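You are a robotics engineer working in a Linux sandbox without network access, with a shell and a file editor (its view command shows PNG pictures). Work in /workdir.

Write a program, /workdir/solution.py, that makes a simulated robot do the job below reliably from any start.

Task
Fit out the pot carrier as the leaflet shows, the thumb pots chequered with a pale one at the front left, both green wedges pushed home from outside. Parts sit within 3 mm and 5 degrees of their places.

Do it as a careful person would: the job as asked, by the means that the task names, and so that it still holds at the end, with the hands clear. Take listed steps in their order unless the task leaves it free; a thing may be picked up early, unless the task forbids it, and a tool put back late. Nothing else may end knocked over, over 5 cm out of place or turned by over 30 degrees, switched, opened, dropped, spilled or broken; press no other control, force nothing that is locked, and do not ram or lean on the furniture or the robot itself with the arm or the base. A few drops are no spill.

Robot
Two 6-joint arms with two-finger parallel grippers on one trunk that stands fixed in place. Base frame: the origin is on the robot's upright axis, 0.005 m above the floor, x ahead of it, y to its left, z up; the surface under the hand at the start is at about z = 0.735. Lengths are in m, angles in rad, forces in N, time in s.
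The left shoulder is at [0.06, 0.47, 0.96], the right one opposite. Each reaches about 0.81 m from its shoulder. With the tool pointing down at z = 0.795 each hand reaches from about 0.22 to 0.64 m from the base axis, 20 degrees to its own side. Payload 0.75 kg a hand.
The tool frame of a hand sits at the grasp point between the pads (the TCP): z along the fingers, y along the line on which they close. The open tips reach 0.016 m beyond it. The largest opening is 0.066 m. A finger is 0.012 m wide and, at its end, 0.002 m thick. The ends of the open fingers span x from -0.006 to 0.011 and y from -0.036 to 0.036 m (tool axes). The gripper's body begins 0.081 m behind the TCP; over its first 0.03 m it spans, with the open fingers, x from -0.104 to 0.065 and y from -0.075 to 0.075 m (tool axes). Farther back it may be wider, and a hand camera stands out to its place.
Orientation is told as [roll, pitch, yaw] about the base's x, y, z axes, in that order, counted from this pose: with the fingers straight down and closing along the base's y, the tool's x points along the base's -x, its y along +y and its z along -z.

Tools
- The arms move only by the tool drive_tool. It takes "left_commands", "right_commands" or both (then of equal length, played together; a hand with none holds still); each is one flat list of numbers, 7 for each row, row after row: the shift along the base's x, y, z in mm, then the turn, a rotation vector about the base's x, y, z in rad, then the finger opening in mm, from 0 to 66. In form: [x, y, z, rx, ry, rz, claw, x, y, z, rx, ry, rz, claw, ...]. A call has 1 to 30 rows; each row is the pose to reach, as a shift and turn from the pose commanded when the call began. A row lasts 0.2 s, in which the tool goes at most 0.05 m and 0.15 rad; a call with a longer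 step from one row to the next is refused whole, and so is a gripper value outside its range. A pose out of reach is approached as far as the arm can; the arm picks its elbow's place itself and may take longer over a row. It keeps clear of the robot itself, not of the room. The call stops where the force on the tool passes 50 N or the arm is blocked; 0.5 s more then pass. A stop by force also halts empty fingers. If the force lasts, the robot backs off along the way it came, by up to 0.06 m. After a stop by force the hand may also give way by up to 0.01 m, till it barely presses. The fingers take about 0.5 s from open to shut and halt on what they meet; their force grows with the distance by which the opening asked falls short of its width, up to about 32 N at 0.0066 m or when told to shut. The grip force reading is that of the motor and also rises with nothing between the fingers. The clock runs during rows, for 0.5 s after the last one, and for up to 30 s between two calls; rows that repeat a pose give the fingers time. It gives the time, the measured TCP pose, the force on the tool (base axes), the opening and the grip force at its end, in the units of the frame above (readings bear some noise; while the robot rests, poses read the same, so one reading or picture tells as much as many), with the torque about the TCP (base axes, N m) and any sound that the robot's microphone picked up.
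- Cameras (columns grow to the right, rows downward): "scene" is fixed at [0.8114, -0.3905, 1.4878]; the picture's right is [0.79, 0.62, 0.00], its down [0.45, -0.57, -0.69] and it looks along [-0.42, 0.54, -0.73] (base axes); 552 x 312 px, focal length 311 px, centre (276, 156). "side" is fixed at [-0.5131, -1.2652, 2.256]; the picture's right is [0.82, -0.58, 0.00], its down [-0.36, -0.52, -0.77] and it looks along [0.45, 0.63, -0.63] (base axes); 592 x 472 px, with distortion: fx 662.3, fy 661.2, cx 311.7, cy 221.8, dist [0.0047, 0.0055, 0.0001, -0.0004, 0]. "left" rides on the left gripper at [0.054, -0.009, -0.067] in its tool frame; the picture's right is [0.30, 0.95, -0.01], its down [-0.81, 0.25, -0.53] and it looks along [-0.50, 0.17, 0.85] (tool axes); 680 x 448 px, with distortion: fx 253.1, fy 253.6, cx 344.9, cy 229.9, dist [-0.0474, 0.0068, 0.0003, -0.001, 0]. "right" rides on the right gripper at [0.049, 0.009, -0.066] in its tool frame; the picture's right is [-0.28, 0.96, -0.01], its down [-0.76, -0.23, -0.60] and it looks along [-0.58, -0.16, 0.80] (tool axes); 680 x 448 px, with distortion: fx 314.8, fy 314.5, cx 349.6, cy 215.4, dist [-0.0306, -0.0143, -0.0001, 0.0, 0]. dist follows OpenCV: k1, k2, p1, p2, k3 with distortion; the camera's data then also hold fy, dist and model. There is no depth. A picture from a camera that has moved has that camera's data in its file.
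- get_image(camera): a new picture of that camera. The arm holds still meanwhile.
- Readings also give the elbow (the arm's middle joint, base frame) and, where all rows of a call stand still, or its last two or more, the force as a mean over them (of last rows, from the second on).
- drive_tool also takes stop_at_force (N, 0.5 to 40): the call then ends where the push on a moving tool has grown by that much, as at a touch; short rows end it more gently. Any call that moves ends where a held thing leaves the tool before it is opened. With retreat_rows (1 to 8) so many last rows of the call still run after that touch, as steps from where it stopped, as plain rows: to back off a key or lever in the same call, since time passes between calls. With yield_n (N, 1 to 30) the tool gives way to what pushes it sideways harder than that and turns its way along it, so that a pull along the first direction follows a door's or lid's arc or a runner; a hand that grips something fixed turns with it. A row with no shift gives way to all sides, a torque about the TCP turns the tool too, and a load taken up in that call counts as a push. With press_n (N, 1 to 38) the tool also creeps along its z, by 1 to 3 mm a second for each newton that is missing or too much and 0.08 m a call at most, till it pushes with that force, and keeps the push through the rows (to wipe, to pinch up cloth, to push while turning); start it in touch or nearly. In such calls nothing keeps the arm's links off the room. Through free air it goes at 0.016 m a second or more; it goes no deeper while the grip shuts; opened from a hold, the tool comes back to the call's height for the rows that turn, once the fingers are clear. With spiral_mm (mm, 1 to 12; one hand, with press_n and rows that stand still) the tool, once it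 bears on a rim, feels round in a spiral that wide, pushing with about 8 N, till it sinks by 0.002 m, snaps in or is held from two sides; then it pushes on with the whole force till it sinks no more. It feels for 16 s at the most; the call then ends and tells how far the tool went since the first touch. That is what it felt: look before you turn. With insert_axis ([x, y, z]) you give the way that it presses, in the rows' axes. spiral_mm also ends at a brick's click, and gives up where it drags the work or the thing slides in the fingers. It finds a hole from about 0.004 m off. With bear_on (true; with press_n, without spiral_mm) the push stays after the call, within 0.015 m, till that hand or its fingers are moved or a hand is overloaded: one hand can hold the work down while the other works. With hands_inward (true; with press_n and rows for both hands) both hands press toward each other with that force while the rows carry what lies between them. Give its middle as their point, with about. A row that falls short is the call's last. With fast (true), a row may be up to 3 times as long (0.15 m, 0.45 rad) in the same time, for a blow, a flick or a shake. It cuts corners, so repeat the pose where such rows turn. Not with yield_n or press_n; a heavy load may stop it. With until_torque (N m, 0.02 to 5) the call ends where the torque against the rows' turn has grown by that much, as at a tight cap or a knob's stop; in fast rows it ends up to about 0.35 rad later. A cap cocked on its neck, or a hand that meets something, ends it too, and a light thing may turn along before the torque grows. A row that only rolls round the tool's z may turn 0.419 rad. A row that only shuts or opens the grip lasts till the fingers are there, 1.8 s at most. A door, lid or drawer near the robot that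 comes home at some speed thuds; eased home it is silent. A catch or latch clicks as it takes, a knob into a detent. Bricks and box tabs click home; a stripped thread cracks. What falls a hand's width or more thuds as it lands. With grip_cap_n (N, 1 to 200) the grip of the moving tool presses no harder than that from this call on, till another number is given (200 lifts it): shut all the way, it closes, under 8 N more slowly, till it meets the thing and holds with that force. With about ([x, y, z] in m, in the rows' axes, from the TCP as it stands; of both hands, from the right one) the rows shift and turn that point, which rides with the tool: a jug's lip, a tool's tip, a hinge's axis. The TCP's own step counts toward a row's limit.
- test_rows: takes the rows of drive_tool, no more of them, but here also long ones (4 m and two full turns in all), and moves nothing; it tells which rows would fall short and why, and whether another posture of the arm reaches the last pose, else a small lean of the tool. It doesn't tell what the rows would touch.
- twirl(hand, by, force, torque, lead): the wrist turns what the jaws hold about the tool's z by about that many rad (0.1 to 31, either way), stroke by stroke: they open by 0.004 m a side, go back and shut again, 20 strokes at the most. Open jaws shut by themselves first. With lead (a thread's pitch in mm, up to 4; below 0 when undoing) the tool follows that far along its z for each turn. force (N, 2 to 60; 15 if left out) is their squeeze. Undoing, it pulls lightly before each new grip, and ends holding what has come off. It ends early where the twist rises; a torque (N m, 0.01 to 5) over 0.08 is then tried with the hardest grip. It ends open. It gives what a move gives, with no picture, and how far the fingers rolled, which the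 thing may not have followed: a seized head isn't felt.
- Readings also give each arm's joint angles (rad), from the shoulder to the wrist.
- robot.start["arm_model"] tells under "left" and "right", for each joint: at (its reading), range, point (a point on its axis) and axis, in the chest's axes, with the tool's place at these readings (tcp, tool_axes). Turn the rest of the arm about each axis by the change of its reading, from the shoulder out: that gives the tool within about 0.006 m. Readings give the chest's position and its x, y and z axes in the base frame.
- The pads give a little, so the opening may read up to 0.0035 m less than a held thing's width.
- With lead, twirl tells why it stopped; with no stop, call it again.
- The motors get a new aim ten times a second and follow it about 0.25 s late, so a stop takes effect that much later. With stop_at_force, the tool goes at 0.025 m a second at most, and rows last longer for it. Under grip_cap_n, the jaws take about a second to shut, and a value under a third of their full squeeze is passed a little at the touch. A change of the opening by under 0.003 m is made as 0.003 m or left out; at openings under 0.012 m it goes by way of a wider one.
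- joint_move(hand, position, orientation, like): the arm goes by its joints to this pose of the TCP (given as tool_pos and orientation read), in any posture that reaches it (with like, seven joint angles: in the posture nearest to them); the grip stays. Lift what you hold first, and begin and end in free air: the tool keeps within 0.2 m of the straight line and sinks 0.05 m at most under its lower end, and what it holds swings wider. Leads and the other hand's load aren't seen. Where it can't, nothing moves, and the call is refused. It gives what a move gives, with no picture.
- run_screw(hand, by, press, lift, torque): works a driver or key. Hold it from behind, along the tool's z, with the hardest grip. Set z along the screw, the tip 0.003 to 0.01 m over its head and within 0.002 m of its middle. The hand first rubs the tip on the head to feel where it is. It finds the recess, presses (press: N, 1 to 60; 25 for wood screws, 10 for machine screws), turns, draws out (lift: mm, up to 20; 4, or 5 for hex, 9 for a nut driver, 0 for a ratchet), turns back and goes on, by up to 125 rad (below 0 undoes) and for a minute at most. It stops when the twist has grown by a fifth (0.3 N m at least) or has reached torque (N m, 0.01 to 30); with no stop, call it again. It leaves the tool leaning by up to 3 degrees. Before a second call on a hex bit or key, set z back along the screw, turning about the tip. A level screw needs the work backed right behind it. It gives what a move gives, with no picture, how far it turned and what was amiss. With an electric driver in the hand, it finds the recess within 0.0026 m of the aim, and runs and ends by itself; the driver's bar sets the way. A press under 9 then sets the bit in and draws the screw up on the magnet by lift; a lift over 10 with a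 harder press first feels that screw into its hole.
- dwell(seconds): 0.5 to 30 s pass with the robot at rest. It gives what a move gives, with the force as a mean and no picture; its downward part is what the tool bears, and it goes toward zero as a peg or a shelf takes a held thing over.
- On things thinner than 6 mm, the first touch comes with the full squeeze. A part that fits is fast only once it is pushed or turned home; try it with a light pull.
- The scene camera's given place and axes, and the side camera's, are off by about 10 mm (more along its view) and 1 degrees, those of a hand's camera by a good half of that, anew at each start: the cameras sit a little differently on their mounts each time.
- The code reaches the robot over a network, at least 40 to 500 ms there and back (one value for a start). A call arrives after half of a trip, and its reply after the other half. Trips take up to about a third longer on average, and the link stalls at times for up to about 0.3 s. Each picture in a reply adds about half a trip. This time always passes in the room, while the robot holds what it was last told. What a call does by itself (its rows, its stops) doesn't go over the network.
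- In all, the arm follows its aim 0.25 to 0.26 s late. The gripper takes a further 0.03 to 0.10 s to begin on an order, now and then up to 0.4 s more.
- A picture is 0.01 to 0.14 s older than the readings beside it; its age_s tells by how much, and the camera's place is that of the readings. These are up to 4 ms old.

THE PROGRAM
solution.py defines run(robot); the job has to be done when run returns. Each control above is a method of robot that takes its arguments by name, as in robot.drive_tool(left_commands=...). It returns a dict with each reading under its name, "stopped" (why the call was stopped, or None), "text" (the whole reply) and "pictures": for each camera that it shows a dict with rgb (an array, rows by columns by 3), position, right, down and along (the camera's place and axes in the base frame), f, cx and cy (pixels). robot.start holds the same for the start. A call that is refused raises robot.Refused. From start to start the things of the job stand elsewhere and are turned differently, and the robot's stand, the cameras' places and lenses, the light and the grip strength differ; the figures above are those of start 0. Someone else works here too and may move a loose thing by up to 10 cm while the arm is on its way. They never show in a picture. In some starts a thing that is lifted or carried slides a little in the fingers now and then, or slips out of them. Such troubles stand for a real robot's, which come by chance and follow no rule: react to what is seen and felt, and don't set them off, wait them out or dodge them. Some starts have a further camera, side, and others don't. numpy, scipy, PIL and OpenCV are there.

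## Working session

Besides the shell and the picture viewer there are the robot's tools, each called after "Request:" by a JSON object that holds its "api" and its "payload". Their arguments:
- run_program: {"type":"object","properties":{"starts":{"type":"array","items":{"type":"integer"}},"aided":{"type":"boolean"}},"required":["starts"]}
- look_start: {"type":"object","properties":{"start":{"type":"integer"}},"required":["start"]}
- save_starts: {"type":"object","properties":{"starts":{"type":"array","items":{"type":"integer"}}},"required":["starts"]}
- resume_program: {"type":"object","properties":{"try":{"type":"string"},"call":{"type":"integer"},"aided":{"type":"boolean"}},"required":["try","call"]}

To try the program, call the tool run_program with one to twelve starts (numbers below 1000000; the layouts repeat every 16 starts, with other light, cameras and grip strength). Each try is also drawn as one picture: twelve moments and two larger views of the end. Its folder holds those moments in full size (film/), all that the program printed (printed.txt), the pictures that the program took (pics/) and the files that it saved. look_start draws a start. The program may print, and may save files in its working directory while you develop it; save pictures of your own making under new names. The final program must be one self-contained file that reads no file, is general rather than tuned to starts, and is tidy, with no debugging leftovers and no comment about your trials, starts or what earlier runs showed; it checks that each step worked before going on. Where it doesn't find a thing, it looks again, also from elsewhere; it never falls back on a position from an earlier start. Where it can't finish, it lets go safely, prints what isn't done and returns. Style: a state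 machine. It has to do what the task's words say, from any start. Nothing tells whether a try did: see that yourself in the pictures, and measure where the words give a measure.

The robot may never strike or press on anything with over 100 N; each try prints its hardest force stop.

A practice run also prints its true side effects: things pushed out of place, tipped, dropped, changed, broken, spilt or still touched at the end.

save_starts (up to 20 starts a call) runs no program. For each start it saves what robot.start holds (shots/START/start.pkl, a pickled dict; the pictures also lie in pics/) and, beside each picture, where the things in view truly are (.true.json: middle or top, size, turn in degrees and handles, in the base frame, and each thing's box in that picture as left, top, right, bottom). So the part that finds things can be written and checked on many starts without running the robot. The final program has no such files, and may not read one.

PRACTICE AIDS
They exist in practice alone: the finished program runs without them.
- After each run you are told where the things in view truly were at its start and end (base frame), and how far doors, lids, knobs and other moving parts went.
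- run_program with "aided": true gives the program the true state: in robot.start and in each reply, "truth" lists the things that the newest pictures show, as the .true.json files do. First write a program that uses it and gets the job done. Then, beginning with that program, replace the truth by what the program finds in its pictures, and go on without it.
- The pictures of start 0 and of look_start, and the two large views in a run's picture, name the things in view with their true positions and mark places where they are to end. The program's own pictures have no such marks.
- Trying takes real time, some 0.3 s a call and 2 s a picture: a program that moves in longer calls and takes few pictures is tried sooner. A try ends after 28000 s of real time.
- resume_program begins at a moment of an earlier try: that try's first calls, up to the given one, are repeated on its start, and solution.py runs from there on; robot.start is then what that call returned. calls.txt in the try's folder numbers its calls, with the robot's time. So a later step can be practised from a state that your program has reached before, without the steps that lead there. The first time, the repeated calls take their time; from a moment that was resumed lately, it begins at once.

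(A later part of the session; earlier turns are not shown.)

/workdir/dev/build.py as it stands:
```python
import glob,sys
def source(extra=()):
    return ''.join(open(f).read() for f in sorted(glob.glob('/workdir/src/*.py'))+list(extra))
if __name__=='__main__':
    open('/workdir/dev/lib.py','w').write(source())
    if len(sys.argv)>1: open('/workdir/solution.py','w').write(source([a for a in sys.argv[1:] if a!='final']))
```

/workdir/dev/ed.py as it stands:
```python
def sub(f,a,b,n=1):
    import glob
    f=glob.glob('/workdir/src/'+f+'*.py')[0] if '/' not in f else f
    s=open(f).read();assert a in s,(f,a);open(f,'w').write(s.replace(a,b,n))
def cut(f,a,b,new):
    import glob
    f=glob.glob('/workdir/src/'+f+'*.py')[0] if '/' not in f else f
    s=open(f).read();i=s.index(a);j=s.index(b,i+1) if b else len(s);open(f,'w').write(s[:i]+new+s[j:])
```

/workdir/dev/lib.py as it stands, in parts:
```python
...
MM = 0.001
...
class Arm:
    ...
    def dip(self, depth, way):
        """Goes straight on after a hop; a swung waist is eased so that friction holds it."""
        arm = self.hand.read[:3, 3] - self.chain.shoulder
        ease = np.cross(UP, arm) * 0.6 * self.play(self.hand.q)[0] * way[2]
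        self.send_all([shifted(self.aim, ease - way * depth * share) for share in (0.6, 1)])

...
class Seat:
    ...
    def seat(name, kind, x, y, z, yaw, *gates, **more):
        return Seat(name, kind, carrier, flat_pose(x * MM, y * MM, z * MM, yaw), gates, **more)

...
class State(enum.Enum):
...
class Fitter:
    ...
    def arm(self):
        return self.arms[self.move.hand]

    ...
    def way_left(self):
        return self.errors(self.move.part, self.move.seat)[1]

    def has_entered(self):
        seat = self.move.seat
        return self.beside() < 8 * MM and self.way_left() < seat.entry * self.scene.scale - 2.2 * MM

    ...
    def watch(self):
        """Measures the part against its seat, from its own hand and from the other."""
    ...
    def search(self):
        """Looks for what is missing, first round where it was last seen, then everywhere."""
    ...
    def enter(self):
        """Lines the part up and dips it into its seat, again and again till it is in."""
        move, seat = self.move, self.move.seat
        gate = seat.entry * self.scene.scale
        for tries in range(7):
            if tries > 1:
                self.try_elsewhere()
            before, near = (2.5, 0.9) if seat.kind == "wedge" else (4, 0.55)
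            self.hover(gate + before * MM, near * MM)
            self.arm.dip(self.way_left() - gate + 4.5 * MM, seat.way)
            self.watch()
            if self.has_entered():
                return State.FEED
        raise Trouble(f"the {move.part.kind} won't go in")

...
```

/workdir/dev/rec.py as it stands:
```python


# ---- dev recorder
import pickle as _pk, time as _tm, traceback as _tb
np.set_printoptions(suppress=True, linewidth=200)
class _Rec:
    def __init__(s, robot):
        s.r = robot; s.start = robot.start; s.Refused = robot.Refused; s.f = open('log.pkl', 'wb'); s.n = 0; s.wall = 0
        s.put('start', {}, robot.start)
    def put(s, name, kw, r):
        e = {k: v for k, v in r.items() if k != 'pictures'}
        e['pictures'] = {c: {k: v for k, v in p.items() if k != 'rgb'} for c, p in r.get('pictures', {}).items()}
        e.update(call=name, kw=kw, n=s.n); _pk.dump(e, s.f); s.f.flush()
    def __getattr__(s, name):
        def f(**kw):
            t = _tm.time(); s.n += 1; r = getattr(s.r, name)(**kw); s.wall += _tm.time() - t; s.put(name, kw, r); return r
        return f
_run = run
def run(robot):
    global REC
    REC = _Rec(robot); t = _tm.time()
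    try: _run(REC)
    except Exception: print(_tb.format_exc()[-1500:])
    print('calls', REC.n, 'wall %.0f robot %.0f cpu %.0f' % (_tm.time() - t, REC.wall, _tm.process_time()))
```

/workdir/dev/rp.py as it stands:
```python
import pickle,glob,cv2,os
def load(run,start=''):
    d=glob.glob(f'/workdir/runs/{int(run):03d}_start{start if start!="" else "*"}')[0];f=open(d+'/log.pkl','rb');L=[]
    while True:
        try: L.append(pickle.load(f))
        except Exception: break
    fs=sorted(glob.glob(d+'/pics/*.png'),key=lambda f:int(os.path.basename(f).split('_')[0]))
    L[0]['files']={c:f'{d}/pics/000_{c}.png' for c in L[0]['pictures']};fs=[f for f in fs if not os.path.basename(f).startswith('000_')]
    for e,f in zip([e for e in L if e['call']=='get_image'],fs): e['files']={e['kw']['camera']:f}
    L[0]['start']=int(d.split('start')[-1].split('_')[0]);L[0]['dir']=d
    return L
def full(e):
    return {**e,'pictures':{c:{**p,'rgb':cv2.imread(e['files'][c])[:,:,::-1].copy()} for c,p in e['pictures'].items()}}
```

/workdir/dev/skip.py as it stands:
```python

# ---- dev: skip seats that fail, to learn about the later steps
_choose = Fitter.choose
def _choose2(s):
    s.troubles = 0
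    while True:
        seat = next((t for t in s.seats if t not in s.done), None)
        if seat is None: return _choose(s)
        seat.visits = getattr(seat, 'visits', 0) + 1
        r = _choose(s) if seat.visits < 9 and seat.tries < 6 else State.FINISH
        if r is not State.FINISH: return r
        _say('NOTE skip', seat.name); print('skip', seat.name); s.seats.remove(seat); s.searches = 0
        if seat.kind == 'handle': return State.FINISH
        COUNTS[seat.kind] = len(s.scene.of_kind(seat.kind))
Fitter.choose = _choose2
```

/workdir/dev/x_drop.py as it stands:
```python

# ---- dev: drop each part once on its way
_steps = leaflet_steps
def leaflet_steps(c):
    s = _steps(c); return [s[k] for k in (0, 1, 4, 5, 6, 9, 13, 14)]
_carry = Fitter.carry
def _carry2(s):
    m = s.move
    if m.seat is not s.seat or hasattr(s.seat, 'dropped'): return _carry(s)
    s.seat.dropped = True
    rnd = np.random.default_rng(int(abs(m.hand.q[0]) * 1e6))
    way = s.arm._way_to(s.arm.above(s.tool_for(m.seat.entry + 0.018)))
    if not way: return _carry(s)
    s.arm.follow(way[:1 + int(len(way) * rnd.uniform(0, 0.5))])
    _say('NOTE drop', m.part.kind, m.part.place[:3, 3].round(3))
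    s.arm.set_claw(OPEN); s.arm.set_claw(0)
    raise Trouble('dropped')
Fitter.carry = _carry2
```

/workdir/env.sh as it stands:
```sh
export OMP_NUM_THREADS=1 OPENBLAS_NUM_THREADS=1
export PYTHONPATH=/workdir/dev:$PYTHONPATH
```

```bash
cd /workdir && . env.sh && python3 - <<'E'
import sys; sys.path.insert(0,'dev')
from ed import *
sub('i_','''            self.arm.dip(self.way_left() - gate + 4.5 * MM, seat.way)
            self.watch()
            if self.has_entered():
                return State.FEED
''','''            for _ in range(2):
                self.arm.dip(self.way_left() - gate + 4.5 * MM, seat.way)
                self.watch()
                if self.has_entered():
                    return State.FEED
                if self.way_left() > gate - 0.8 * MM:
                    break
''')
E
python3 dev/build.py; cd dev; ls ../runs/020_start71/scene0[56]* | sed 's/.*scene//' | tr '\n' ' '; python3 t_fall.py 20 71 563 584 handle; python3 - <<'E'
import rp
L=rp.load(20,71)
print([ (t['centre'],t.get('tilt'),t.get('yaw')) for e in L if e['n']==559 for t in e.get('truth',[]) if 'handle' in t['name']])
E
python3 ov.py 20 71 565p,584p 0.75 2
```

```text
0535.pkl 0540.pkl 0554.pkl 0555.pkl 0559.pkl 0567.pkl 0588.pkl 0610.pkl 0633.pkl 0656.pkl [([0.337, 0.129, 0.769], 168, -23.0)]Traceback (most recent call last):
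  File "/workdir/dev/t_fall.py", line 28, in <module>
    sc,P,d=scene_at(*sys.argv[1:5]);kind=sys.argv[5];s0=lib.support;S=[]
           ~~~~~~~~^^^^^^^^^^^^^^^^
  File "/workdir/dev/t_fall.py", line 5, in scene_at
    L=rp.load(run,s);d=pickle.load(open(L[0]['dir']+f'/scene{int(n):04d}.pkl','rb'))
                                   ~~~~^^^^^^^^^^^^^^^^^^^^^^^^^^^^^^^^^^^^^^^^^^^^
FileNotFoundError: [Errno 2] No such file or directory: '/workdir/runs/020_start71/scene0563.pkl'
```

View /workdir/v/a.png

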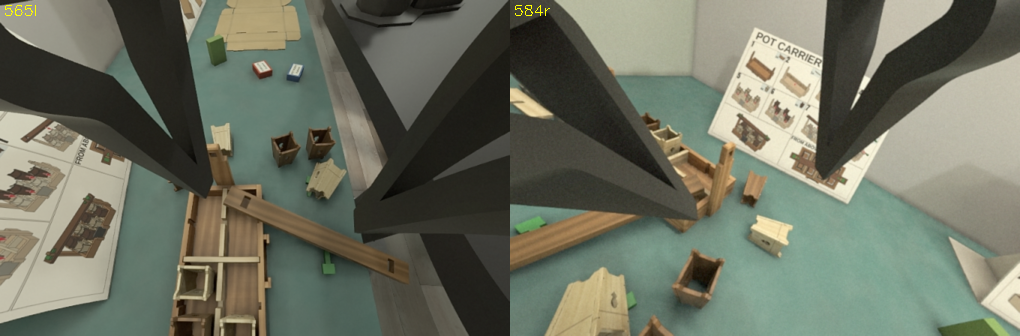

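```bash
cd /workdir/dev && . ../env.sh; python3 t_fall.py 20 71 559 567 handle; python3 t_fall.py 20 71 567 588 handle; python3 t_fall.py 20 71 588 610 handle; ls ../runs/020_start66/scene05[3-9]* | sed 's/.*scene//' | tr '\n' ' '
```

```text
0.63 [0.383 0.1   0.763] tilt 12 [-0.2   0.07] False
2s []
0.66 [0.375 0.111 0.776] tilt 11 [0.18 0.07] False
2s []
0.53 [0.726 0.005 0.773] tilt 11 [-0.19  0.01] False
2s []
0539.pkl 0548.pkl 0558.pkl 0581.pkl 
```

```bash
cd /workdir && . env.sh && python3 - <<'E'
s=open('dev/x_drop.py').read()
s=s.replace("s = _steps(c); return [s[k] for k in (0, 1, 4, 5, 6, 9, 13, 14)]","s = _steps(c); s[5].dropped = s[6].dropped = True; return [s[k] for k in (0, 1, 4, 5, 6, 7, 8)]")
open('dev/x_drop.py','w').write(s)
E
python3 dev/build.py dev/hooks.py dev/skip.py dev/x_drop.py dev/rec.py
```

```text
(no output)
```

Request:
{"api": "run_program", "payload": {"starts": [64,68,73,74,75,77], "aided": true}}

```text
start 64: the program ran to its end; ended at 1557 s after 774 calls; force stops 0; side effects: none; picture: runs/021_start64/film.png
truly, at the start (base frame, m): pot carrier middle [0.471, 0.152, 0.812], turned -90.0 degrees; long divider middle [0.451, 0.384, 0.754], turned 1.0 degrees; black sign middle [0.284, 0.448, 0.766], turned -89.0 degrees; short divider middle [0.332, 0.482, 0.75], turned 118.0 degrees; short divider middle [0.633, 0.538, 0.75], turned -79.0 degrees; short divider middle [0.595, 0.263, 0.75], turned -81.0 degrees; pale thumb pot middle [0.291, -0.017, 0.769], turned -68.0 degrees; dark thumb pot middle [0.57, -0.071, 0.769], turned -164.0 degrees; dark thumb pot middle [0.403, -0.127, 0.769], turned -84.0 degrees; pale thumb pot middle [0.407, -0.048, 0.769], turned -67.0 degrees; pale thumb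 pot middle [0.475, -0.122, 0.769], turned -89.0 degrees; dark thumb pot middle [0.474, -0.027, 0.769], turned -89.0 degrees; dark thumb pot middle [0.61, -0.156, 0.769], turned -42.0 degrees; pale thumb pot middle [0.318, -0.135, 0.769], turned 77.0 degrees; carrier handle middle [0.359, 0.172, 0.741], turned -86.0 degrees; locking wedge middle [0.291, 0.24, 0.739], turned -98.0 degrees
truly, at the end (base frame, m): pot carrier middle [0.473, 0.174, 0.812], turned -79.0 degrees; long divider middle [0.478, 0.175, 0.758], turned -79.0 degrees; black sign middle [0.41, 0.162, 0.77], turned 100.0 degrees; short divider middle [0.478, 0.175, 0.758], turned 11.0 degrees; short divider middle [0.633, 0.538, 0.75], turned -79.0 degrees; short divider middle [0.612, 0.264, 0.739], turned -98.0 degrees; pale thumb pot middle [0.432, 0.258, 0.776], turned 101.0 degrees; dark thumb pot middle [0.57, -0.071, 0.769], turned -164.0 degrees; dark thumb pot middle [0.336, -0.1, 0.769], turned 180.0 degrees; pale thumb pot middle [0.603, 0.415, 0.769], turned -46.0 degrees; pale thumb pot middle [0.454, 0.14, 0.776], turned 100.0 degrees; dark thumb pot middle [0.299, -0.022, 0.769], turned 180.0 degrees; dark thumb pot middle [0.61, -0.156, 0.769], turned -42.0 degrees; pale thumb pot middle [0.502, 0.211, 0.776], turned -80.0 degrees; carrier handle middle [0.359, 0.172, 0.741], turned -86.0 degrees; locking wedge middle [0.291, 0.24, 0.739], turned -98.0 degrees
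carry: dropped
recover: the long divider is not in the fingers
carry: dropped
recover: the short divider is not in the fingers
carry: dropped
recover: the sign is not in the fingers
enter: the sign won't go in
carry: dropped
recover: the pot is not in the fingers
carry: dropped
recover: the pot is not in the fingers
skip pale pot 4 at the back
The pot carrier is fitted out.
calls 774 wall 1686 robot 1469 cpu 174

start 68: the program ran to its end; ended at 784 s after 406 calls; force stops 0; side effects: carrier sign on the floor; carrier spine was dropped, not set down; picture: runs/021_start68/film.png
truly, at the start (base frame, m): pot carrier middle [0.551, 0.155, 0.814], turned -109.0 degrees; long divider middle [0.582, 0.557, 0.754], turned 178.0 degrees; black sign middle [0.372, 0.46, 0.77], turned -94.0 degrees; short divider middle [0.53, 0.319, 0.754], turned -156.0 degrees; short divider middle [0.622, 0.376, 0.756], turned -3.0 degrees; short divider middle [0.429, 0.521, 0.754], turned 129.0 degrees; pale thumb pot middle [0.612, -0.134, 0.772], turned -80.0 degrees; dark thumb pot middle [0.444, -0.182, 0.772], turned -90.0 degrees; dark thumb pot middle [0.521, -0.076, 0.772], turned -106.0 degrees; pale thumb pot middle [0.461, -0.022, 0.772], turned -70.0 degrees; pale thumb pot middle [0.517, -0.155, 0.772], turned -108.0 degrees; dark thumb pot middle [0.369, -0.021, 0.772], turned -93.0 degrees; dark thumb pot middle [0.438, -0.112, 0.772], turned -77.0 degrees; pale thumb pot middle [0.62, -0.016, 0.772], turned -99.0 degrees; carrier handle middle [0.423, 0.201, 0.745], turned -100.0 degrees; locking wedge middle [0.359, 0.216, 0.744], turned 68.0 degrees
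truly, at the end (base frame, m): pot carrier middle [0.553, 0.154, 0.814], turned -109.0 degrees; long divider middle [0.581, 0.574, 0.743], turned 178.0 degrees; black sign middle [-1.255, 0.681, 0.002], turned 13.0 degrees; short divider middle [0.53, 0.319, 0.754], turned -156.0 degrees; short divider middle [0.622, 0.376, 0.756], turned -3.0 degrees; short divider middle [0.557, 0.152, 0.762], turned -19.0 degrees; pale thumb pot middle [0.448, 0.119, 0.763], turned 163.0 degrees; dark thumb pot middle [0.444, -0.182, 0.772], turned -90.0 degrees; dark thumb pot middle [0.521, -0.076, 0.772], turned -106.0 degrees; pale thumb pot middle [0.595, 0.171, 0.78], turned -109.0 degrees; pale thumb pot middle [0.557, 0.246, 0.78], turned 71.0 degrees; dark thumb pot middle [0.369, -0.021, 0.772], turned -93.0 degrees; dark thumb pot middle [0.438, -0.112, 0.772], turned -77.0 degrees; pale thumb pot middle [0.52, 0.134, 0.78], turned -110.0 degrees; carrier handle middle [0.423, 0.201, 0.745], turned -100.0 degrees; locking wedge middle [0.359, 0.216, 0.744], turned 68.0 degrees
carry: dropped
recover: the long divider is not in the fingers
There is no way left to fit the long divider.
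skip long divider
carry: dropped
recover: the short divider is not in the fingers
carry: dropped
recover: the sign is not in the fingers
approach: the sign is no longer where it was
grip: the sign has moved
skip sign
carry: dropped
recover: the pot is not in the fingers
There is no way left to fit the pale pot 4 at the back.
skip pale pot 4 at the back
The pot carrier is fitted out.
calls 406 wall 799 robot 620 cpu 132

start 73: the program ran to its end; ended at 1155 s after 651 calls; force stops 0; side effects: carrier spine was dropped, not set down; picture: runs/021_start73/film.png
truly, at the start (base frame, m): pot carrier middle [0.506, 0.103, 0.815], turned -89.0 degrees; long divider middle [0.646, 0.45, 0.756], turned 76.0 degrees; black sign middle [0.346, 0.428, 0.772], turned -95.0 degrees; short divider middle [0.612, 0.252, 0.756], turned -77.0 degrees; short divider middle [0.442, 0.471, 0.756], turned -112.0 degrees; short divider middle [0.524, 0.422, 0.756], turned 94.0 degrees; pale thumb pot middle [0.343, -0.118, 0.774], turned -105.0 degrees; dark thumb pot middle [0.641, -0.016, 0.774], turned -103.0 degrees; dark thumb pot middle [0.414, -0.083, 0.774], turned -118.0 degrees; pale thumb pot middle [0.402, -0.174, 0.774], turned 76.0 degrees; pale thumb pot middle [0.523, -0.07, 0.774], turned 43.0 degrees; dark thumb pot middle [0.51, -0.147, 0.774], turned -85.0 degrees; dark thumb pot middle [0.312, 0.011, 0.774], turned -149.0 degrees; pale thumb pot middle [0.631, -0.136, 0.774], turned -109.0 degrees; carrier handle middle [0.405, 0.149, 0.748], turned 88.0 degrees; locking wedge middle [0.347, 0.279, 0.746], turned 111.0 degrees
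truly, at the end (base frame, m): pot carrier middle [0.505, 0.129, 0.815], turned -88.0 degrees; long divider middle [0.624, 0.355, 0.746], turned 45.0 degrees; black sign middle [0.444, 0.126, 0.775], turned -88.0 degrees; short divider middle [0.509, 0.129, 0.763], turned 2.0 degrees; short divider middle [0.545, 0.368, 0.761], turned 169.0 degrees; short divider middle [0.519, 0.426, 0.746], turned 87.0 degrees; pale thumb pot middle [0.537, 0.158, 0.781], turned -89.0 degrees; dark thumb pot middle [0.677, -0.29, 0.774], turned -114.0 degrees; dark thumb pot middle [0.416, -0.082, 0.774], turned -127.0 degrees; pale thumb pot middle [0.477, 0.214, 0.781], turned -88.0 degrees; pale thumb pot middle [0.395, -0.045, 0.76], turned 137.0 degrees; dark thumb pot middle [0.578, -0.226, 0.774], turned -46.0 degrees; dark thumb pot middle [0.312, 0.011, 0.774], turned -149.0 degrees; pale thumb pot middle [0.482, 0.098, 0.781], turned 92.0 degrees; carrier handle middle [0.405, 0.149, 0.748], turned 88.0 degrees; locking wedge middle [0.347, 0.279, 0.746], turned 111.0 degrees
carry: dropped
recover: the long divider is not in the fingers
lift: the long divider is not in the fingers
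There is no way left to fit the long divider.
skip long divider
carry: dropped
recover: the short divider is not in the fingers
carry: dropped
recover: the sign is not in the fingers
grip: the pot has moved
approach: the pot is no longer where it was
carry: dropped
recover: the pot is not in the fingers
carry: dropped
recover: the pot is not in the fingers
There is no way left to fit the pale pot 4 at the back.
skip pale pot 4 at the back
The pot carrier is fitted out.
calls 651 wall 1266 robot 1031 cpu 188

start 74: the program ran to its end; ended at 1081 s after 520 calls; force stops 0; side effects: carrier rib was dropped, not set down; picture: runs/021_start74/film.png
truly, at the start (base frame, m): pot carrier middle [0.489, 0.146, 0.826], turned -85.0 degrees; long divider middle [0.425, 0.365, 0.768], turned 2.0 degrees; black sign middle [0.258, 0.428, 0.78], turned -88.0 degrees; short divider middle [0.429, 0.487, 0.764], turned -81.0 degrees; short divider middle [0.29, 0.562, 0.764], turned 34.0 degrees; short divider middle [0.539, 0.304, 0.764], turned 175.0 degrees; pale thumb pot middle [0.446, -0.214, 0.783], turned -73.0 degrees; dark thumb pot middle [0.319, -0.152, 0.783], turned -69.0 degrees; dark thumb pot middle [0.524, -0.034, 0.783], turned 6.0 degrees; pale thumb pot middle [0.345, -0.086, 0.783], turned -131.0 degrees; pale thumb pot middle [0.445, -0.073, 0.783], turned -69.0 degrees; dark thumb pot middle [0.274, -0.074, 0.783], turned -99.0 degrees; dark thumb pot middle [0.407, -0.137, 0.783], turned -125.0 degrees; pale thumb pot middle [0.634, -0.118, 0.783], turned -45.0 degrees; carrier handle middle [0.323, 0.158, 0.755], turned -86.0 degrees; locking wedge middle [0.264, 0.176, 0.753], turned -121.0 degrees
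truly, at the end (base frame, m): pot carrier middle [0.49, 0.145, 0.826], turned -85.0 degrees; long divider middle [0.494, 0.145, 0.772], turned -85.0 degrees; black sign middle [0.368, 0.355, 0.778], turned -177.0 degrees; short divider middle [0.423, 0.49, 0.753], turned -88.0 degrees; short divider middle [0.494, 0.145, 0.772], turned 5.0 degrees; short divider middle [0.539, 0.304, 0.764], turned 175.0 degrees; pale thumb pot middle [0.524, 0.178, 0.791], turned -85.0 degrees; dark thumb pot middle [0.319, -0.152, 0.783], turned -69.0 degrees; dark thumb pot middle [0.524, -0.034, 0.783], turned 6.0 degrees; pale thumb pot middle [0.457, 0.233, 0.791], turned 95.0 degrees; pale thumb pot middle [0.467, 0.111, 0.791], turned -85.0 degrees; dark thumb pot middle [0.274, -0.074, 0.783], turned -99.0 degrees; dark thumb pot middle [0.423, -0.172, 0.783], turned -121.0 degrees; pale thumb pot middle [0.533, 0.055, 0.791], turned -85.0 degrees; carrier handle middle [0.323, 0.158, 0.755], turned -86.0 degrees; locking wedge middle [0.264, 0.176, 0.753], turned -121.0 degrees
carry: dropped
recover: the long divider is not in the fingers
carry: dropped
recover: the short divider is not in the fingers
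carry: dropped
recover: the sign is not in the fingers
There is no way left to fit the sign.
skip sign
carry: dropped
recover: the pot is not in the fingers
carry: dropped
recover: the pot is not in the fingers
The pot carrier is fitted out.
calls 520 wall 1061 robot 906 cpu 130

start 75: the program ran to its end; ended at 1107 s after 621 calls; force stops 2, the hardest at 58 N; side effects: none; picture: runs/021_start75/film.png
truly, at the start (base frame, m): pot carrier middle [0.474, 0.259, 0.828], turned -79.0 degrees; long divider middle [0.416, 0.452, 0.768], turned 6.0 degrees; black sign middle [0.245, 0.502, 0.781], turned -84.0 degrees; short divider middle [0.411, 0.497, 0.768], turned 6.0 degrees; short divider middle [0.578, 0.322, 0.764], turned 104.0 degrees; short divider middle [0.336, 0.616, 0.764], turned -4.0 degrees; pale thumb pot middle [0.544, 0.064, 0.784], turned -27.0 degrees; dark thumb pot middle [0.574, -0.083, 0.784], turned -61.0 degrees; dark thumb pot middle [0.304, -0.049, 0.784], turned -99.0 degrees; pale thumb pot middle [0.424, -0.129, 0.784], turned 177.0 degrees; pale thumb pot middle [0.471, 0.058, 0.784], turned -67.0 degrees; dark thumb pot middle [0.289, 0.102, 0.784], turned -88.0 degrees; dark thumb pot middle [0.39, -0.006, 0.784], turned -63.0 degrees; pale thumb pot middle [0.465, -0.032, 0.784], turned 68.0 degrees; carrier handle middle [0.352, 0.249, 0.755], turned -87.0 degrees; locking wedge middle [0.288, 0.216, 0.754], turned -165.0 degrees
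truly, at the end (base frame, m): pot carrier middle [0.476, 0.257, 0.828], turned -79.0 degrees; long divider middle [0.438, -0.222, 0.764], turned 179.0 degrees; black sign middle [0.375, -0.052, 0.751], turned -17.0 degrees; short divider middle [0.438, 0.442, 0.768], turned -10.0 degrees; short divider middle [0.578, 0.322, 0.764], turned 104.0 degrees; short divider middle [0.48, 0.258, 0.772], turned 11.0 degrees; pale thumb pot middle [0.529, 0.173, 0.792], turned -80.0 degrees; dark thumb pot middle [0.574, -0.083, 0.784], turned -61.0 degrees; dark thumb pot middle [0.303, -0.049, 0.784], turned -98.0 degrees; pale thumb pot middle [0.456, 0.221, 0.792], turned -79.0 degrees; pale thumb pot middle [0.431, 0.344, 0.792], turned -79.0 degrees; dark thumb pot middle [0.289, 0.102, 0.784], turned -88.0 degrees; dark thumb pot middle [0.394, -0.001, 0.784], turned -63.0 degrees; pale thumb pot middle [0.504, 0.295, 0.792], turned 101.0 degrees; carrier handle middle [0.352, 0.249, 0.755], turned -87.0 degrees; locking wedge middle [0.288, 0.216, 0.754], turned -165.0 degrees
carry: dropped
recover: the long divider is not in the fingers
There is no way left to fit the long divider.
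skip long divider
carry: dropped
recover: the short divider is not in the fingers
carry: dropped
recover: the sign is not in the fingers
hand_over: the left arm was stopped on its way
recover: the sign is not in the fingers
grip: the fingers don't get round the sign
grip: the fingers don't get round the sign
hand_over: the other hand can't take the sign over
hand_over: the other hand can't take the sign over
hand_over: the other hand can't take the sign over
hand_over: the other hand can't take the sign over
hand_over: the other hand can't take the sign over
skip sign
carry: dropped
recover: the pot is not in the fingers
grip: the pot has moved
approach: the pot is no longer where it was
carry: dropped
recover: the pot is not in the fingers
grip: the fingers don't get round the pot
The pot carrier is fitted out.
calls 621 wall 1207 robot 990 cpu 170

start 77: the program ran to its end; ended at 1147 s after 725 calls; force stops 0; side effects: none; picture: runs/021_start77/film.png
truly, at the start (base frame, m): pot carrier middle [0.442, 0.177, 0.823], turned -90.0 degrees; long divider middle [0.44, 0.575, 0.761], turned 8.0 degrees; black sign middle [0.273, 0.483, 0.777], turned -94.0 degrees; short divider middle [0.287, 0.319, 0.761], turned -98.0 degrees; short divider middle [0.577, 0.341, 0.761], turned 107.0 degrees; short divider middle [0.442, 0.538, 0.765], turned -4.0 degrees; pale thumb pot middle [0.326, -0.1, 0.78], turned -6.0 degrees; dark thumb pot middle [0.265, -0.158, 0.78], turned -100.0 degrees; dark thumb pot middle [0.286, -0.044, 0.78], turned -75.0 degrees; pale thumb pot middle [0.356, -0.017, 0.78], turned -100.0 degrees; pale thumb pot middle [0.441, -0.055, 0.78], turned 15.0 degrees; dark thumb pot middle [0.569, 0.013, 0.78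], turned -118.0 degrees; dark thumb pot middle [0.54, -0.133, 0.78], turned -80.0 degrees; pale thumb pot middle [0.515, -0.065, 0.78], turned -78.0 degrees; carrier handle middle [0.328, 0.212, 0.752], turned -93.0 degrees; locking wedge middle [0.269, 0.219, 0.751], turned -120.0 degrees
truly, at the end (base frame, m): pot carrier middle [0.441, 0.176, 0.823], turned -90.0 degrees; long divider middle [0.446, 0.176, 0.769], turned -90.0 degrees; black sign middle [0.354, 0.181, 0.774], turned -78.0 degrees; short divider middle [0.287, 0.319, 0.761], turned -98.0 degrees; short divider middle [0.446, 0.176, 0.769], turned -179.0 degrees; short divider middle [0.521, 0.464, 0.77], turned -5.0 degrees; pale thumb pot middle [0.477, 0.207, 0.787], turned 90.0 degrees; dark thumb pot middle [0.475, -0.26, 0.78], turned 135.0 degrees; dark thumb pot middle [0.286, -0.044, 0.78], turned -75.0 degrees; pale thumb pot middle [0.415, 0.266, 0.787], turned 90.0 degrees; pale thumb pot middle [0.478, 0.085, 0.787], turned 90.0 degrees; dark thumb pot middle [0.569, 0.013, 0.78], turned -118.0 degrees; dark thumb pot middle [0.572, -0.162, 0.78], turned -45.0 degrees; pale thumb pot middle [0.416, 0.145, 0.787], turned -90.0 degrees; carrier handle middle [0.328, 0.212, 0.752], turned -93.0 degrees; locking wedge middle [0.269, 0.219, 0.751], turned -120.0 degrees
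carry: dropped
recover: the long divider is not in the fingers
carry: dropped
recover: the short divider is not in the fingers
grip: the sign has moved
carry: dropped
recover: the sign is not in the fingers
enter: the sign won't go in
enter: the sign won't go in
hand_over: the other hand can't take the sign over
hand_over: the other hand can't take the sign over
hand_over: the other hand can't take the sign over
skip sign
carry: dropped
recover: the pot is not in the fingers
carry: dropped
recover: the pot is not in the fingers
The pot carrier is fitted out.
calls 725 wall 1354 robot 1178 cpu 147
```

```bash
cd /workdir && . env.sh; grep -B9 -A3 "arm was stopped" runs/021_start75/trace.txt | cut -c1-140; cd dev; python3 - <<'E'
import rp,numpy as np
np.set_printoptions(suppress=True,linewidth=200)
L=rp.load(21,75)
for i,e in enumerate(L):
    if e.get('stopped'):
        h='left' if 'left_commands' in e['kw'] else 'right';p=[x for x in L[:i] if x['call']=='drive_tool'][-1]
        print(e['n'],h,e['stopped'],e[h+'_wrist_force'],'\n from',p[h+'_tool_pos'],p[h+'_joint angles'],'\n to',e[h+'_tool_pos'],e[h+'_joint angles'],len(e['kw'][h+'_commands'])//7, np.reshape(e['kw'][h+'_commands'],(-1,7))[-1].round(2),'dt',e['time']-p['time'])
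E
cd ..; grep -B6 -m1 "sign has moved" runs/021_start77/trace.txt | cut -c1-140
```

```text
210 PICK sign -> sign left at [0.314 0.56  0.749] x 0 tilt 110 slack 0 open 66 cpu 87
212   look l si97/150 tool[-59.0 -2.1 -169.8 | 1.0 0.6 0.0]
213 GRIP cpu 87
214   look l si98/292 tool[-9.7 -2.2 -29.6 | 0.1 -0.1 0.3]
216   look l si90/299 tool[0.0 -1.1 -1.4 | 0.1 0.4 -0.2]
217 LIFT cpu 87
219   look l si94/267 [296.9 32.6 2.6 | 70.5 -67.6 -67.2] in[-0.1 0.0 1.5 | -0.6 -0.3 -0.5] gap 58.9
219 CARRY cpu 88
219 HAND_OVER cpu 88
220 TROUBLE the left arm was stopped on its way
220 RECOVER cpu 88
220 TROUBLE the sign is not in the fingers
220 RECOVER cpu 88
220 left stopped in row 11 (left hand): the held thing left the tool; the commanded pose is now the measured one [-1.1, -0.2, -1.4] 
 from [0.3136, 0.55, 0.8045] [-0.525, 0.182, 0.0, 2.37, 0.44, 0.744, -2.224] 
 to [0.3254, 0.5494, 1.0494] [-0.478, -0.225, 0.0, 1.878, 0.262, 1.581, -1.792] 30 [ 154.25 -239.46  217.04    0.76   -0.41    0.46    0.  ] dt 4.0
250 left stopped in row 3 (left hand): the force on the tool passed its limit at 58 N (the readings are from after the stop); the commanded pose is now the measured one [-7.1, -1.0, 10.8] 
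 from [0.3265, 0.515, 0.7726] [-0.368, 0.278, 0.0, 2.395, 0.511, 0.585, -2.234] 
 to [0.3257, 0.5149, 0.773] [-0.374, 0.276, 0.0, 2.396, 0.518, 0.59, -2.251] 3 [ 2.1  -0.11 -6.02 -0.   -0.    0.   66.  ] dt 1.6999999999999886
252 left stopped in row 3 (left hand): the force on the tool passed its limit at 58 N (the readings are from after the stop); the commanded pose is now the measured one [-8.1, -0.9, 10.0] 
 from [0.3257, 0.5149, 0.773] [-0.374, 0.276, 0.0, 2.396, 0.518, 0.59, -2.251] 
 to [0.3255, 0.515, 0.7729] [-0.375, 0.276, 0.0, 2.398, 0.522, 0.588, -2.258] 3 [  1.95  -2.19 -17.52   0.01   0.02   0.02  66.  ] dt 1.5
152 PICK sign -> sign left at [0.276 0.484 0.749] x 0 tilt 10 slack 0 open 30 cpu 51
156   look l si82/204 tool[24.8 5.0 -141.8 | 0.5 -0.6 -0.5]
157 GRIP cpu 51
158   look l st82/157 si61/348 tool[5.6 2.7 -31.7 | -0.1 -0.2 -0.3]
160   look l st69/188 si63/352 tool[3.9 -0.4 -25.2 | 0.3 0.1 -0.1]
162   look l st66/199 si!45/365 tool[-0.1 2.0 -0.2 | -0.1 0.0 0.1]
162 TROUBLE the sign has moved
```

```bash
cd /workdir && . env.sh; sed -n '/^162 TROUBLE/,/NOTE drop sign/p' runs/021_start77/trace.txt | cut -c1-130 | grep -v "[A-Z] cpu"; grep -B14 -m1 "sign won't" runs/021_start77/trace.txt | cut -c1-150; cd dev; python3 ov.py 21 77 158,162 2 2 sign
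```

```text
162 TROUBLE the sign has moved
163 PICK sign -> sign left at [0.277 0.484 0.749] x 0 tilt 0 slack 0 open 30 cpu 52
165    moved si [ 0.2  2.7 -0.7] [-1.  -0.3  0.5]
165   look l si89/216 tool[1.4 -2.5 -135.1 | 2.6 -2.5 0.6]
167   look l st92/262 si89/342 tool[-0.3 0.2 -31.0 | 0.5 -1.1 0.6]
169   look l st80/212 si76/351 tool[-1.9 -0.1 -1.1 | 0.4 -0.6 0.4]
172   look l si75/164 [309.2 104.8 35.5 | 2.1 -0.2 -3.9] in[1.7 -0.1 1.9 | -0.0 -1.3 -0.2] gap 2.9
173 NOTE drop sign [0.276 0.49  0.893]
245   look r car86/374,l91/420 sir58/28,l96/118 [0.7 -0.5 30.6 | -0.1 -0.6 -0.5] in[0.9 -0.1 -0.8 | -0.3 0.0 -0.0] gap 2.9 car 451.7 178.8 -89.3
249   look r car87/379,l92/420 sil92/118 [-0.2 -0.2 33.4 | -0.3 -0.0 -0.5] in[1.0 -0.1 -0.8 | -0.4 0.0 0.0] gap 2.9 car 451.7 178.9 -89.3
252   look r car89/372,l91/420 sil91/117 [0.6 -1.5 30.2 | -0.5 -0.3 -0.7] in[1.1 -0.1 -0.9 | -0.4 0.1 0.0] gap 2.9 car 451.7 178.8 -89.3
257   look r car86/377,l90/420 sir52/25,l82/121 [-0.3 0.5 36.4 | -0.4 -0.2 0.6] in[1.1 -0.1 -0.9 | -0.4 0.1 0.0] gap 2.9 car 451.7 178.8 -89.3
260   look r car85/370,l90/420 sil92/116 [-0.3 -0.1 30.1 | -0.3 -0.4 0.3] in[1.2 -0.2 -0.9 | -0.4 0.2 0.0] gap 2.9 car 451.7 178.9 -89.3
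267   look r car87/377,l91/420 sir50/26,l83/122 [0.1 0.2 35.8 | -0.1 -0.1 -0.3] in[1.2 -0.2 -0.9 | -0.4 0.3 0.1] gap 2.9 car 451.7 178.8 -89.3
270   look r car87/371,l89/420 sir45/25,l95/116 [0.1 -0.4 29.6 | -0.0 0.0 -0.6] in[1.3 -0.2 -1.0 | -0.4 0.5 0.1] gap 2.9 car 451.6 178.9 -89.3
273   look r car87/372,l91/420 sir40/27,l87/112 [0.7 -0.7 29.1 | -0.0 -0.0 -0.8] in[1.4 -0.2 -1.0 | -0.4 0.7 0.1] gap 2.9 car 451.6 178.9 -89.3
280   look r car87/365,l90/420 sil84/118 [-1.1 1.1 32.1 | 0.3 0.6 -0.6] in[1.4 -0.2 -1.1 | -0.4 0.9 0.1] gap 2.9 car 451.6 178.9 -89.3
285   look r car87/376,l90/420 sil92/120 [0.2 -0.0 34.2 | -0.1 0.1 -0.6] in[1.4 -0.2 -1.1 | -0.4 1.2 0.1] gap 2.9 car 451.6 178.8 -89.3
288   look r car86/367,l90/420 sir27/28,l91/117 [1.0 -1.1 30.5 | -0.3 0.0 -0.8] in[1.4 -0.2 -1.1 | -0.4 1.5 0.1] gap 2.9 car 451.6 178.8 -89.3
293   look r car88/378,l91/420 sir30/27,l90/119 [0.2 -0.6 34.0 | -0.1 0.2 0.2] in[1.4 -0.2 -1.2 | -0.4 1.6 0.2] gap 2.9 car 451.6 178.8 -89.3
296    moved si [ 0.3 -0.   0.3] [ 0.   0.1 -0. ]
296   look r car85/381,l91/420 sil90/118,r32/17 [1.0 -1.3 30.4 | -0.1 0.0 0.1] in[0.8 -0.2 -1.1 | -0.5 1.6 0.2] gap 2.9 car 451.6 178.8 -89.3
296 TROUBLE the sign won't go in
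```

View /workdir/v/a.png

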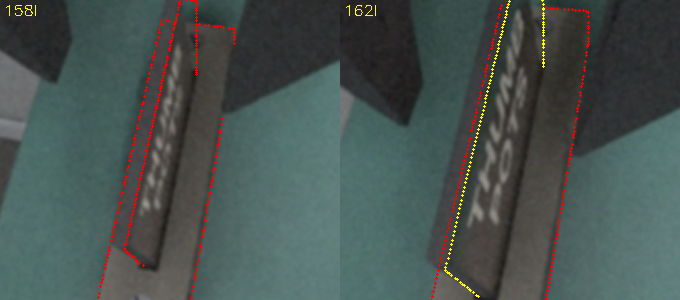

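```bash
cd /workdir && . env.sh; cat > dev/drift.py <<'E'
import re,glob,sys,numpy as np
np.set_printoptions(suppress=True,precision=2)
P=[];N={}
for f in sorted(sum([glob.glob(f'/workdir/runs/{int(r):03d}_*/trace.txt') for r in sys.argv[1:]],[])):
    on=False
    for l in open(f):
        w=l.split()
        if w[1]=='ENTER': on=True;R=[];continue
        if on and w[1]=='look':
            m=re.search(r' \[([^|]*)\|',l);k=re.search(r' (lo|sh|si|ha|we)[lr!]',l[12:])
            if m: R.append((int(w[0]),np.array(m[1].split(),float),w[2],k and k[1],'2' if re.search(r'ca[lr]',l) else '1'))
        elif on and w[1].isupper():
            on=False;D=[(b[1][:2]-a[1][:2],a[1][:2]) for a,b in zip(R,R[1:]) if b[0]-a[0]==int(a[4])+1 and b[1][2]<a[1][2]-1.5]
            if R and R[-1][3]!='we':
                N.setdefault((R[-1][2],R[-1][3]),[]).append(len(D) if w[1]=='FEED' else 'X')
                if w[1]=='FEED' and len(D)>1: P.append((np.mean([d[0] for d in D[:-1]],0),D[-1][0]))
for k,v in N.items(): print(k,''.join(map(str,v)))
P=np.array(P);a,b=P[:,0].ravel(),P[:,1].ravel();print(len(P),'corr',np.corrcoef(a,b)[0,1].round(2),'slope',(a@b/(a@a)).round(2),a.std().round(2),b.std().round(2))
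E
python3 dev/drift.py 18 19 20 21; cd dev; for a in "68 long" "73 long" "75 long" "68 pale" "73 pale" "64 pale"; do set -- $a; grep -B3 "NOTE skip $2" ../runs/021_start$1/trace.txt | tail -1; done; grep -E "PICK|NOTE" ../runs/021_start64/trace.txt | tail -9 | cut -c1-120;  grep -E "PICK|NOTE" ../runs/021_start75/trace.txt | head -6 | cut -c1-120
```

```text
('l', 'lo') X21121112121412121431311
('l', 'sh') 4115111X131126321223311111723213112112123154X11351131112211342
('l', 'si') 241111416X211114111
('l', 'ha') 1111211131111111111
('l', None) 000000000000
('r', 'si') XXXXX44XX
50 corr 0.34 slope 0.19 0.95 0.53
47 NOTE skip long divider
66 NOTE skip long divider
80 NOTE skip long divider
400 NOTE skip pale pot 4 at the back
644 NOTE skip pale pot 4 at the back
768 NOTE skip pale pot 4 at the back
602 PICK pale pot 3 at the front -> pale pot 3 at the front left at [ 0.322 -0.057  0.734] x 0 tilt 10 slack 0 open 65 c
627 PICK pale pot 4 at the back -> table right at [ 0.406 -0.125  0.733] x 0 tilt 0 slack 0 open 66 cpu 130
650 PICK pale pot 4 at the back -> table right at [ 0.482 -0.025  0.733] x 0 tilt 30 slack 0 open 66 cpu 135
672 PICK pale pot 4 at the back -> pale pot 4 at the back right at [ 0.468 -0.067  0.748] x 2 tilt 80 slack 0 open 60 cp
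693 NOTE drop pot [ 0.44  -0.012  0.958]
703 PICK pale pot 4 at the back -> table left at [0.478 0.155 0.733] x -132 tilt 0 slack 0 open 46 cpu 165
724 PICK pale pot 4 at the back -> pale pot 4 at the back right at [ 0.51  -0.015  0.75 ] x 0 tilt 60 slack 0 open 60 cp
756 NOTE aside
768 NOTE skip pale pot 4 at the back
22 PICK long divider -> long divider left at [0.414 0.455 0.752] x -42 tilt 0 slack 0 open 34 cpu 26
33 NOTE drop long divider [0.435 0.419 0.96 ]
44 PICK long divider -> long divider left at [0.383 0.452 0.767] x 42 tilt 90 slack 0 open 56 cpu 42
68 NOTE aside
80 NOTE skip long divider
80 PICK middle short divider -> middle short divider left at [0.409 0.503 0.752] x 0 tilt 0 slack 0 open 34 cpu 60
```

```bash
cd /workdir && wc -l src/*.py && cat dev/build.py
```

```text
   250 src/a_geom.py
   209 src/b_parts.py
   271 src/c_vision.py
   350 src/d_world.py
   265 src/e_search.py
   132 src/e_space.py
   188 src/f_arms.py
   449 src/g_plan.py
   158 src/h_eyes.py
   595 src/i_job.py
  2867 total
import glob,sys
def source(extra=()):
    return ''.join(open(f).read() for f in sorted(glob.glob('/workdir/src/*.py'))+list(extra))
if __name__=='__main__':
    open('/workdir/dev/lib.py','w').write(source())
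    if len(sys.argv)>1: open('/workdir/solution.py','w').write(source([a for a in sys.argv[1:] if a!='final']))
```

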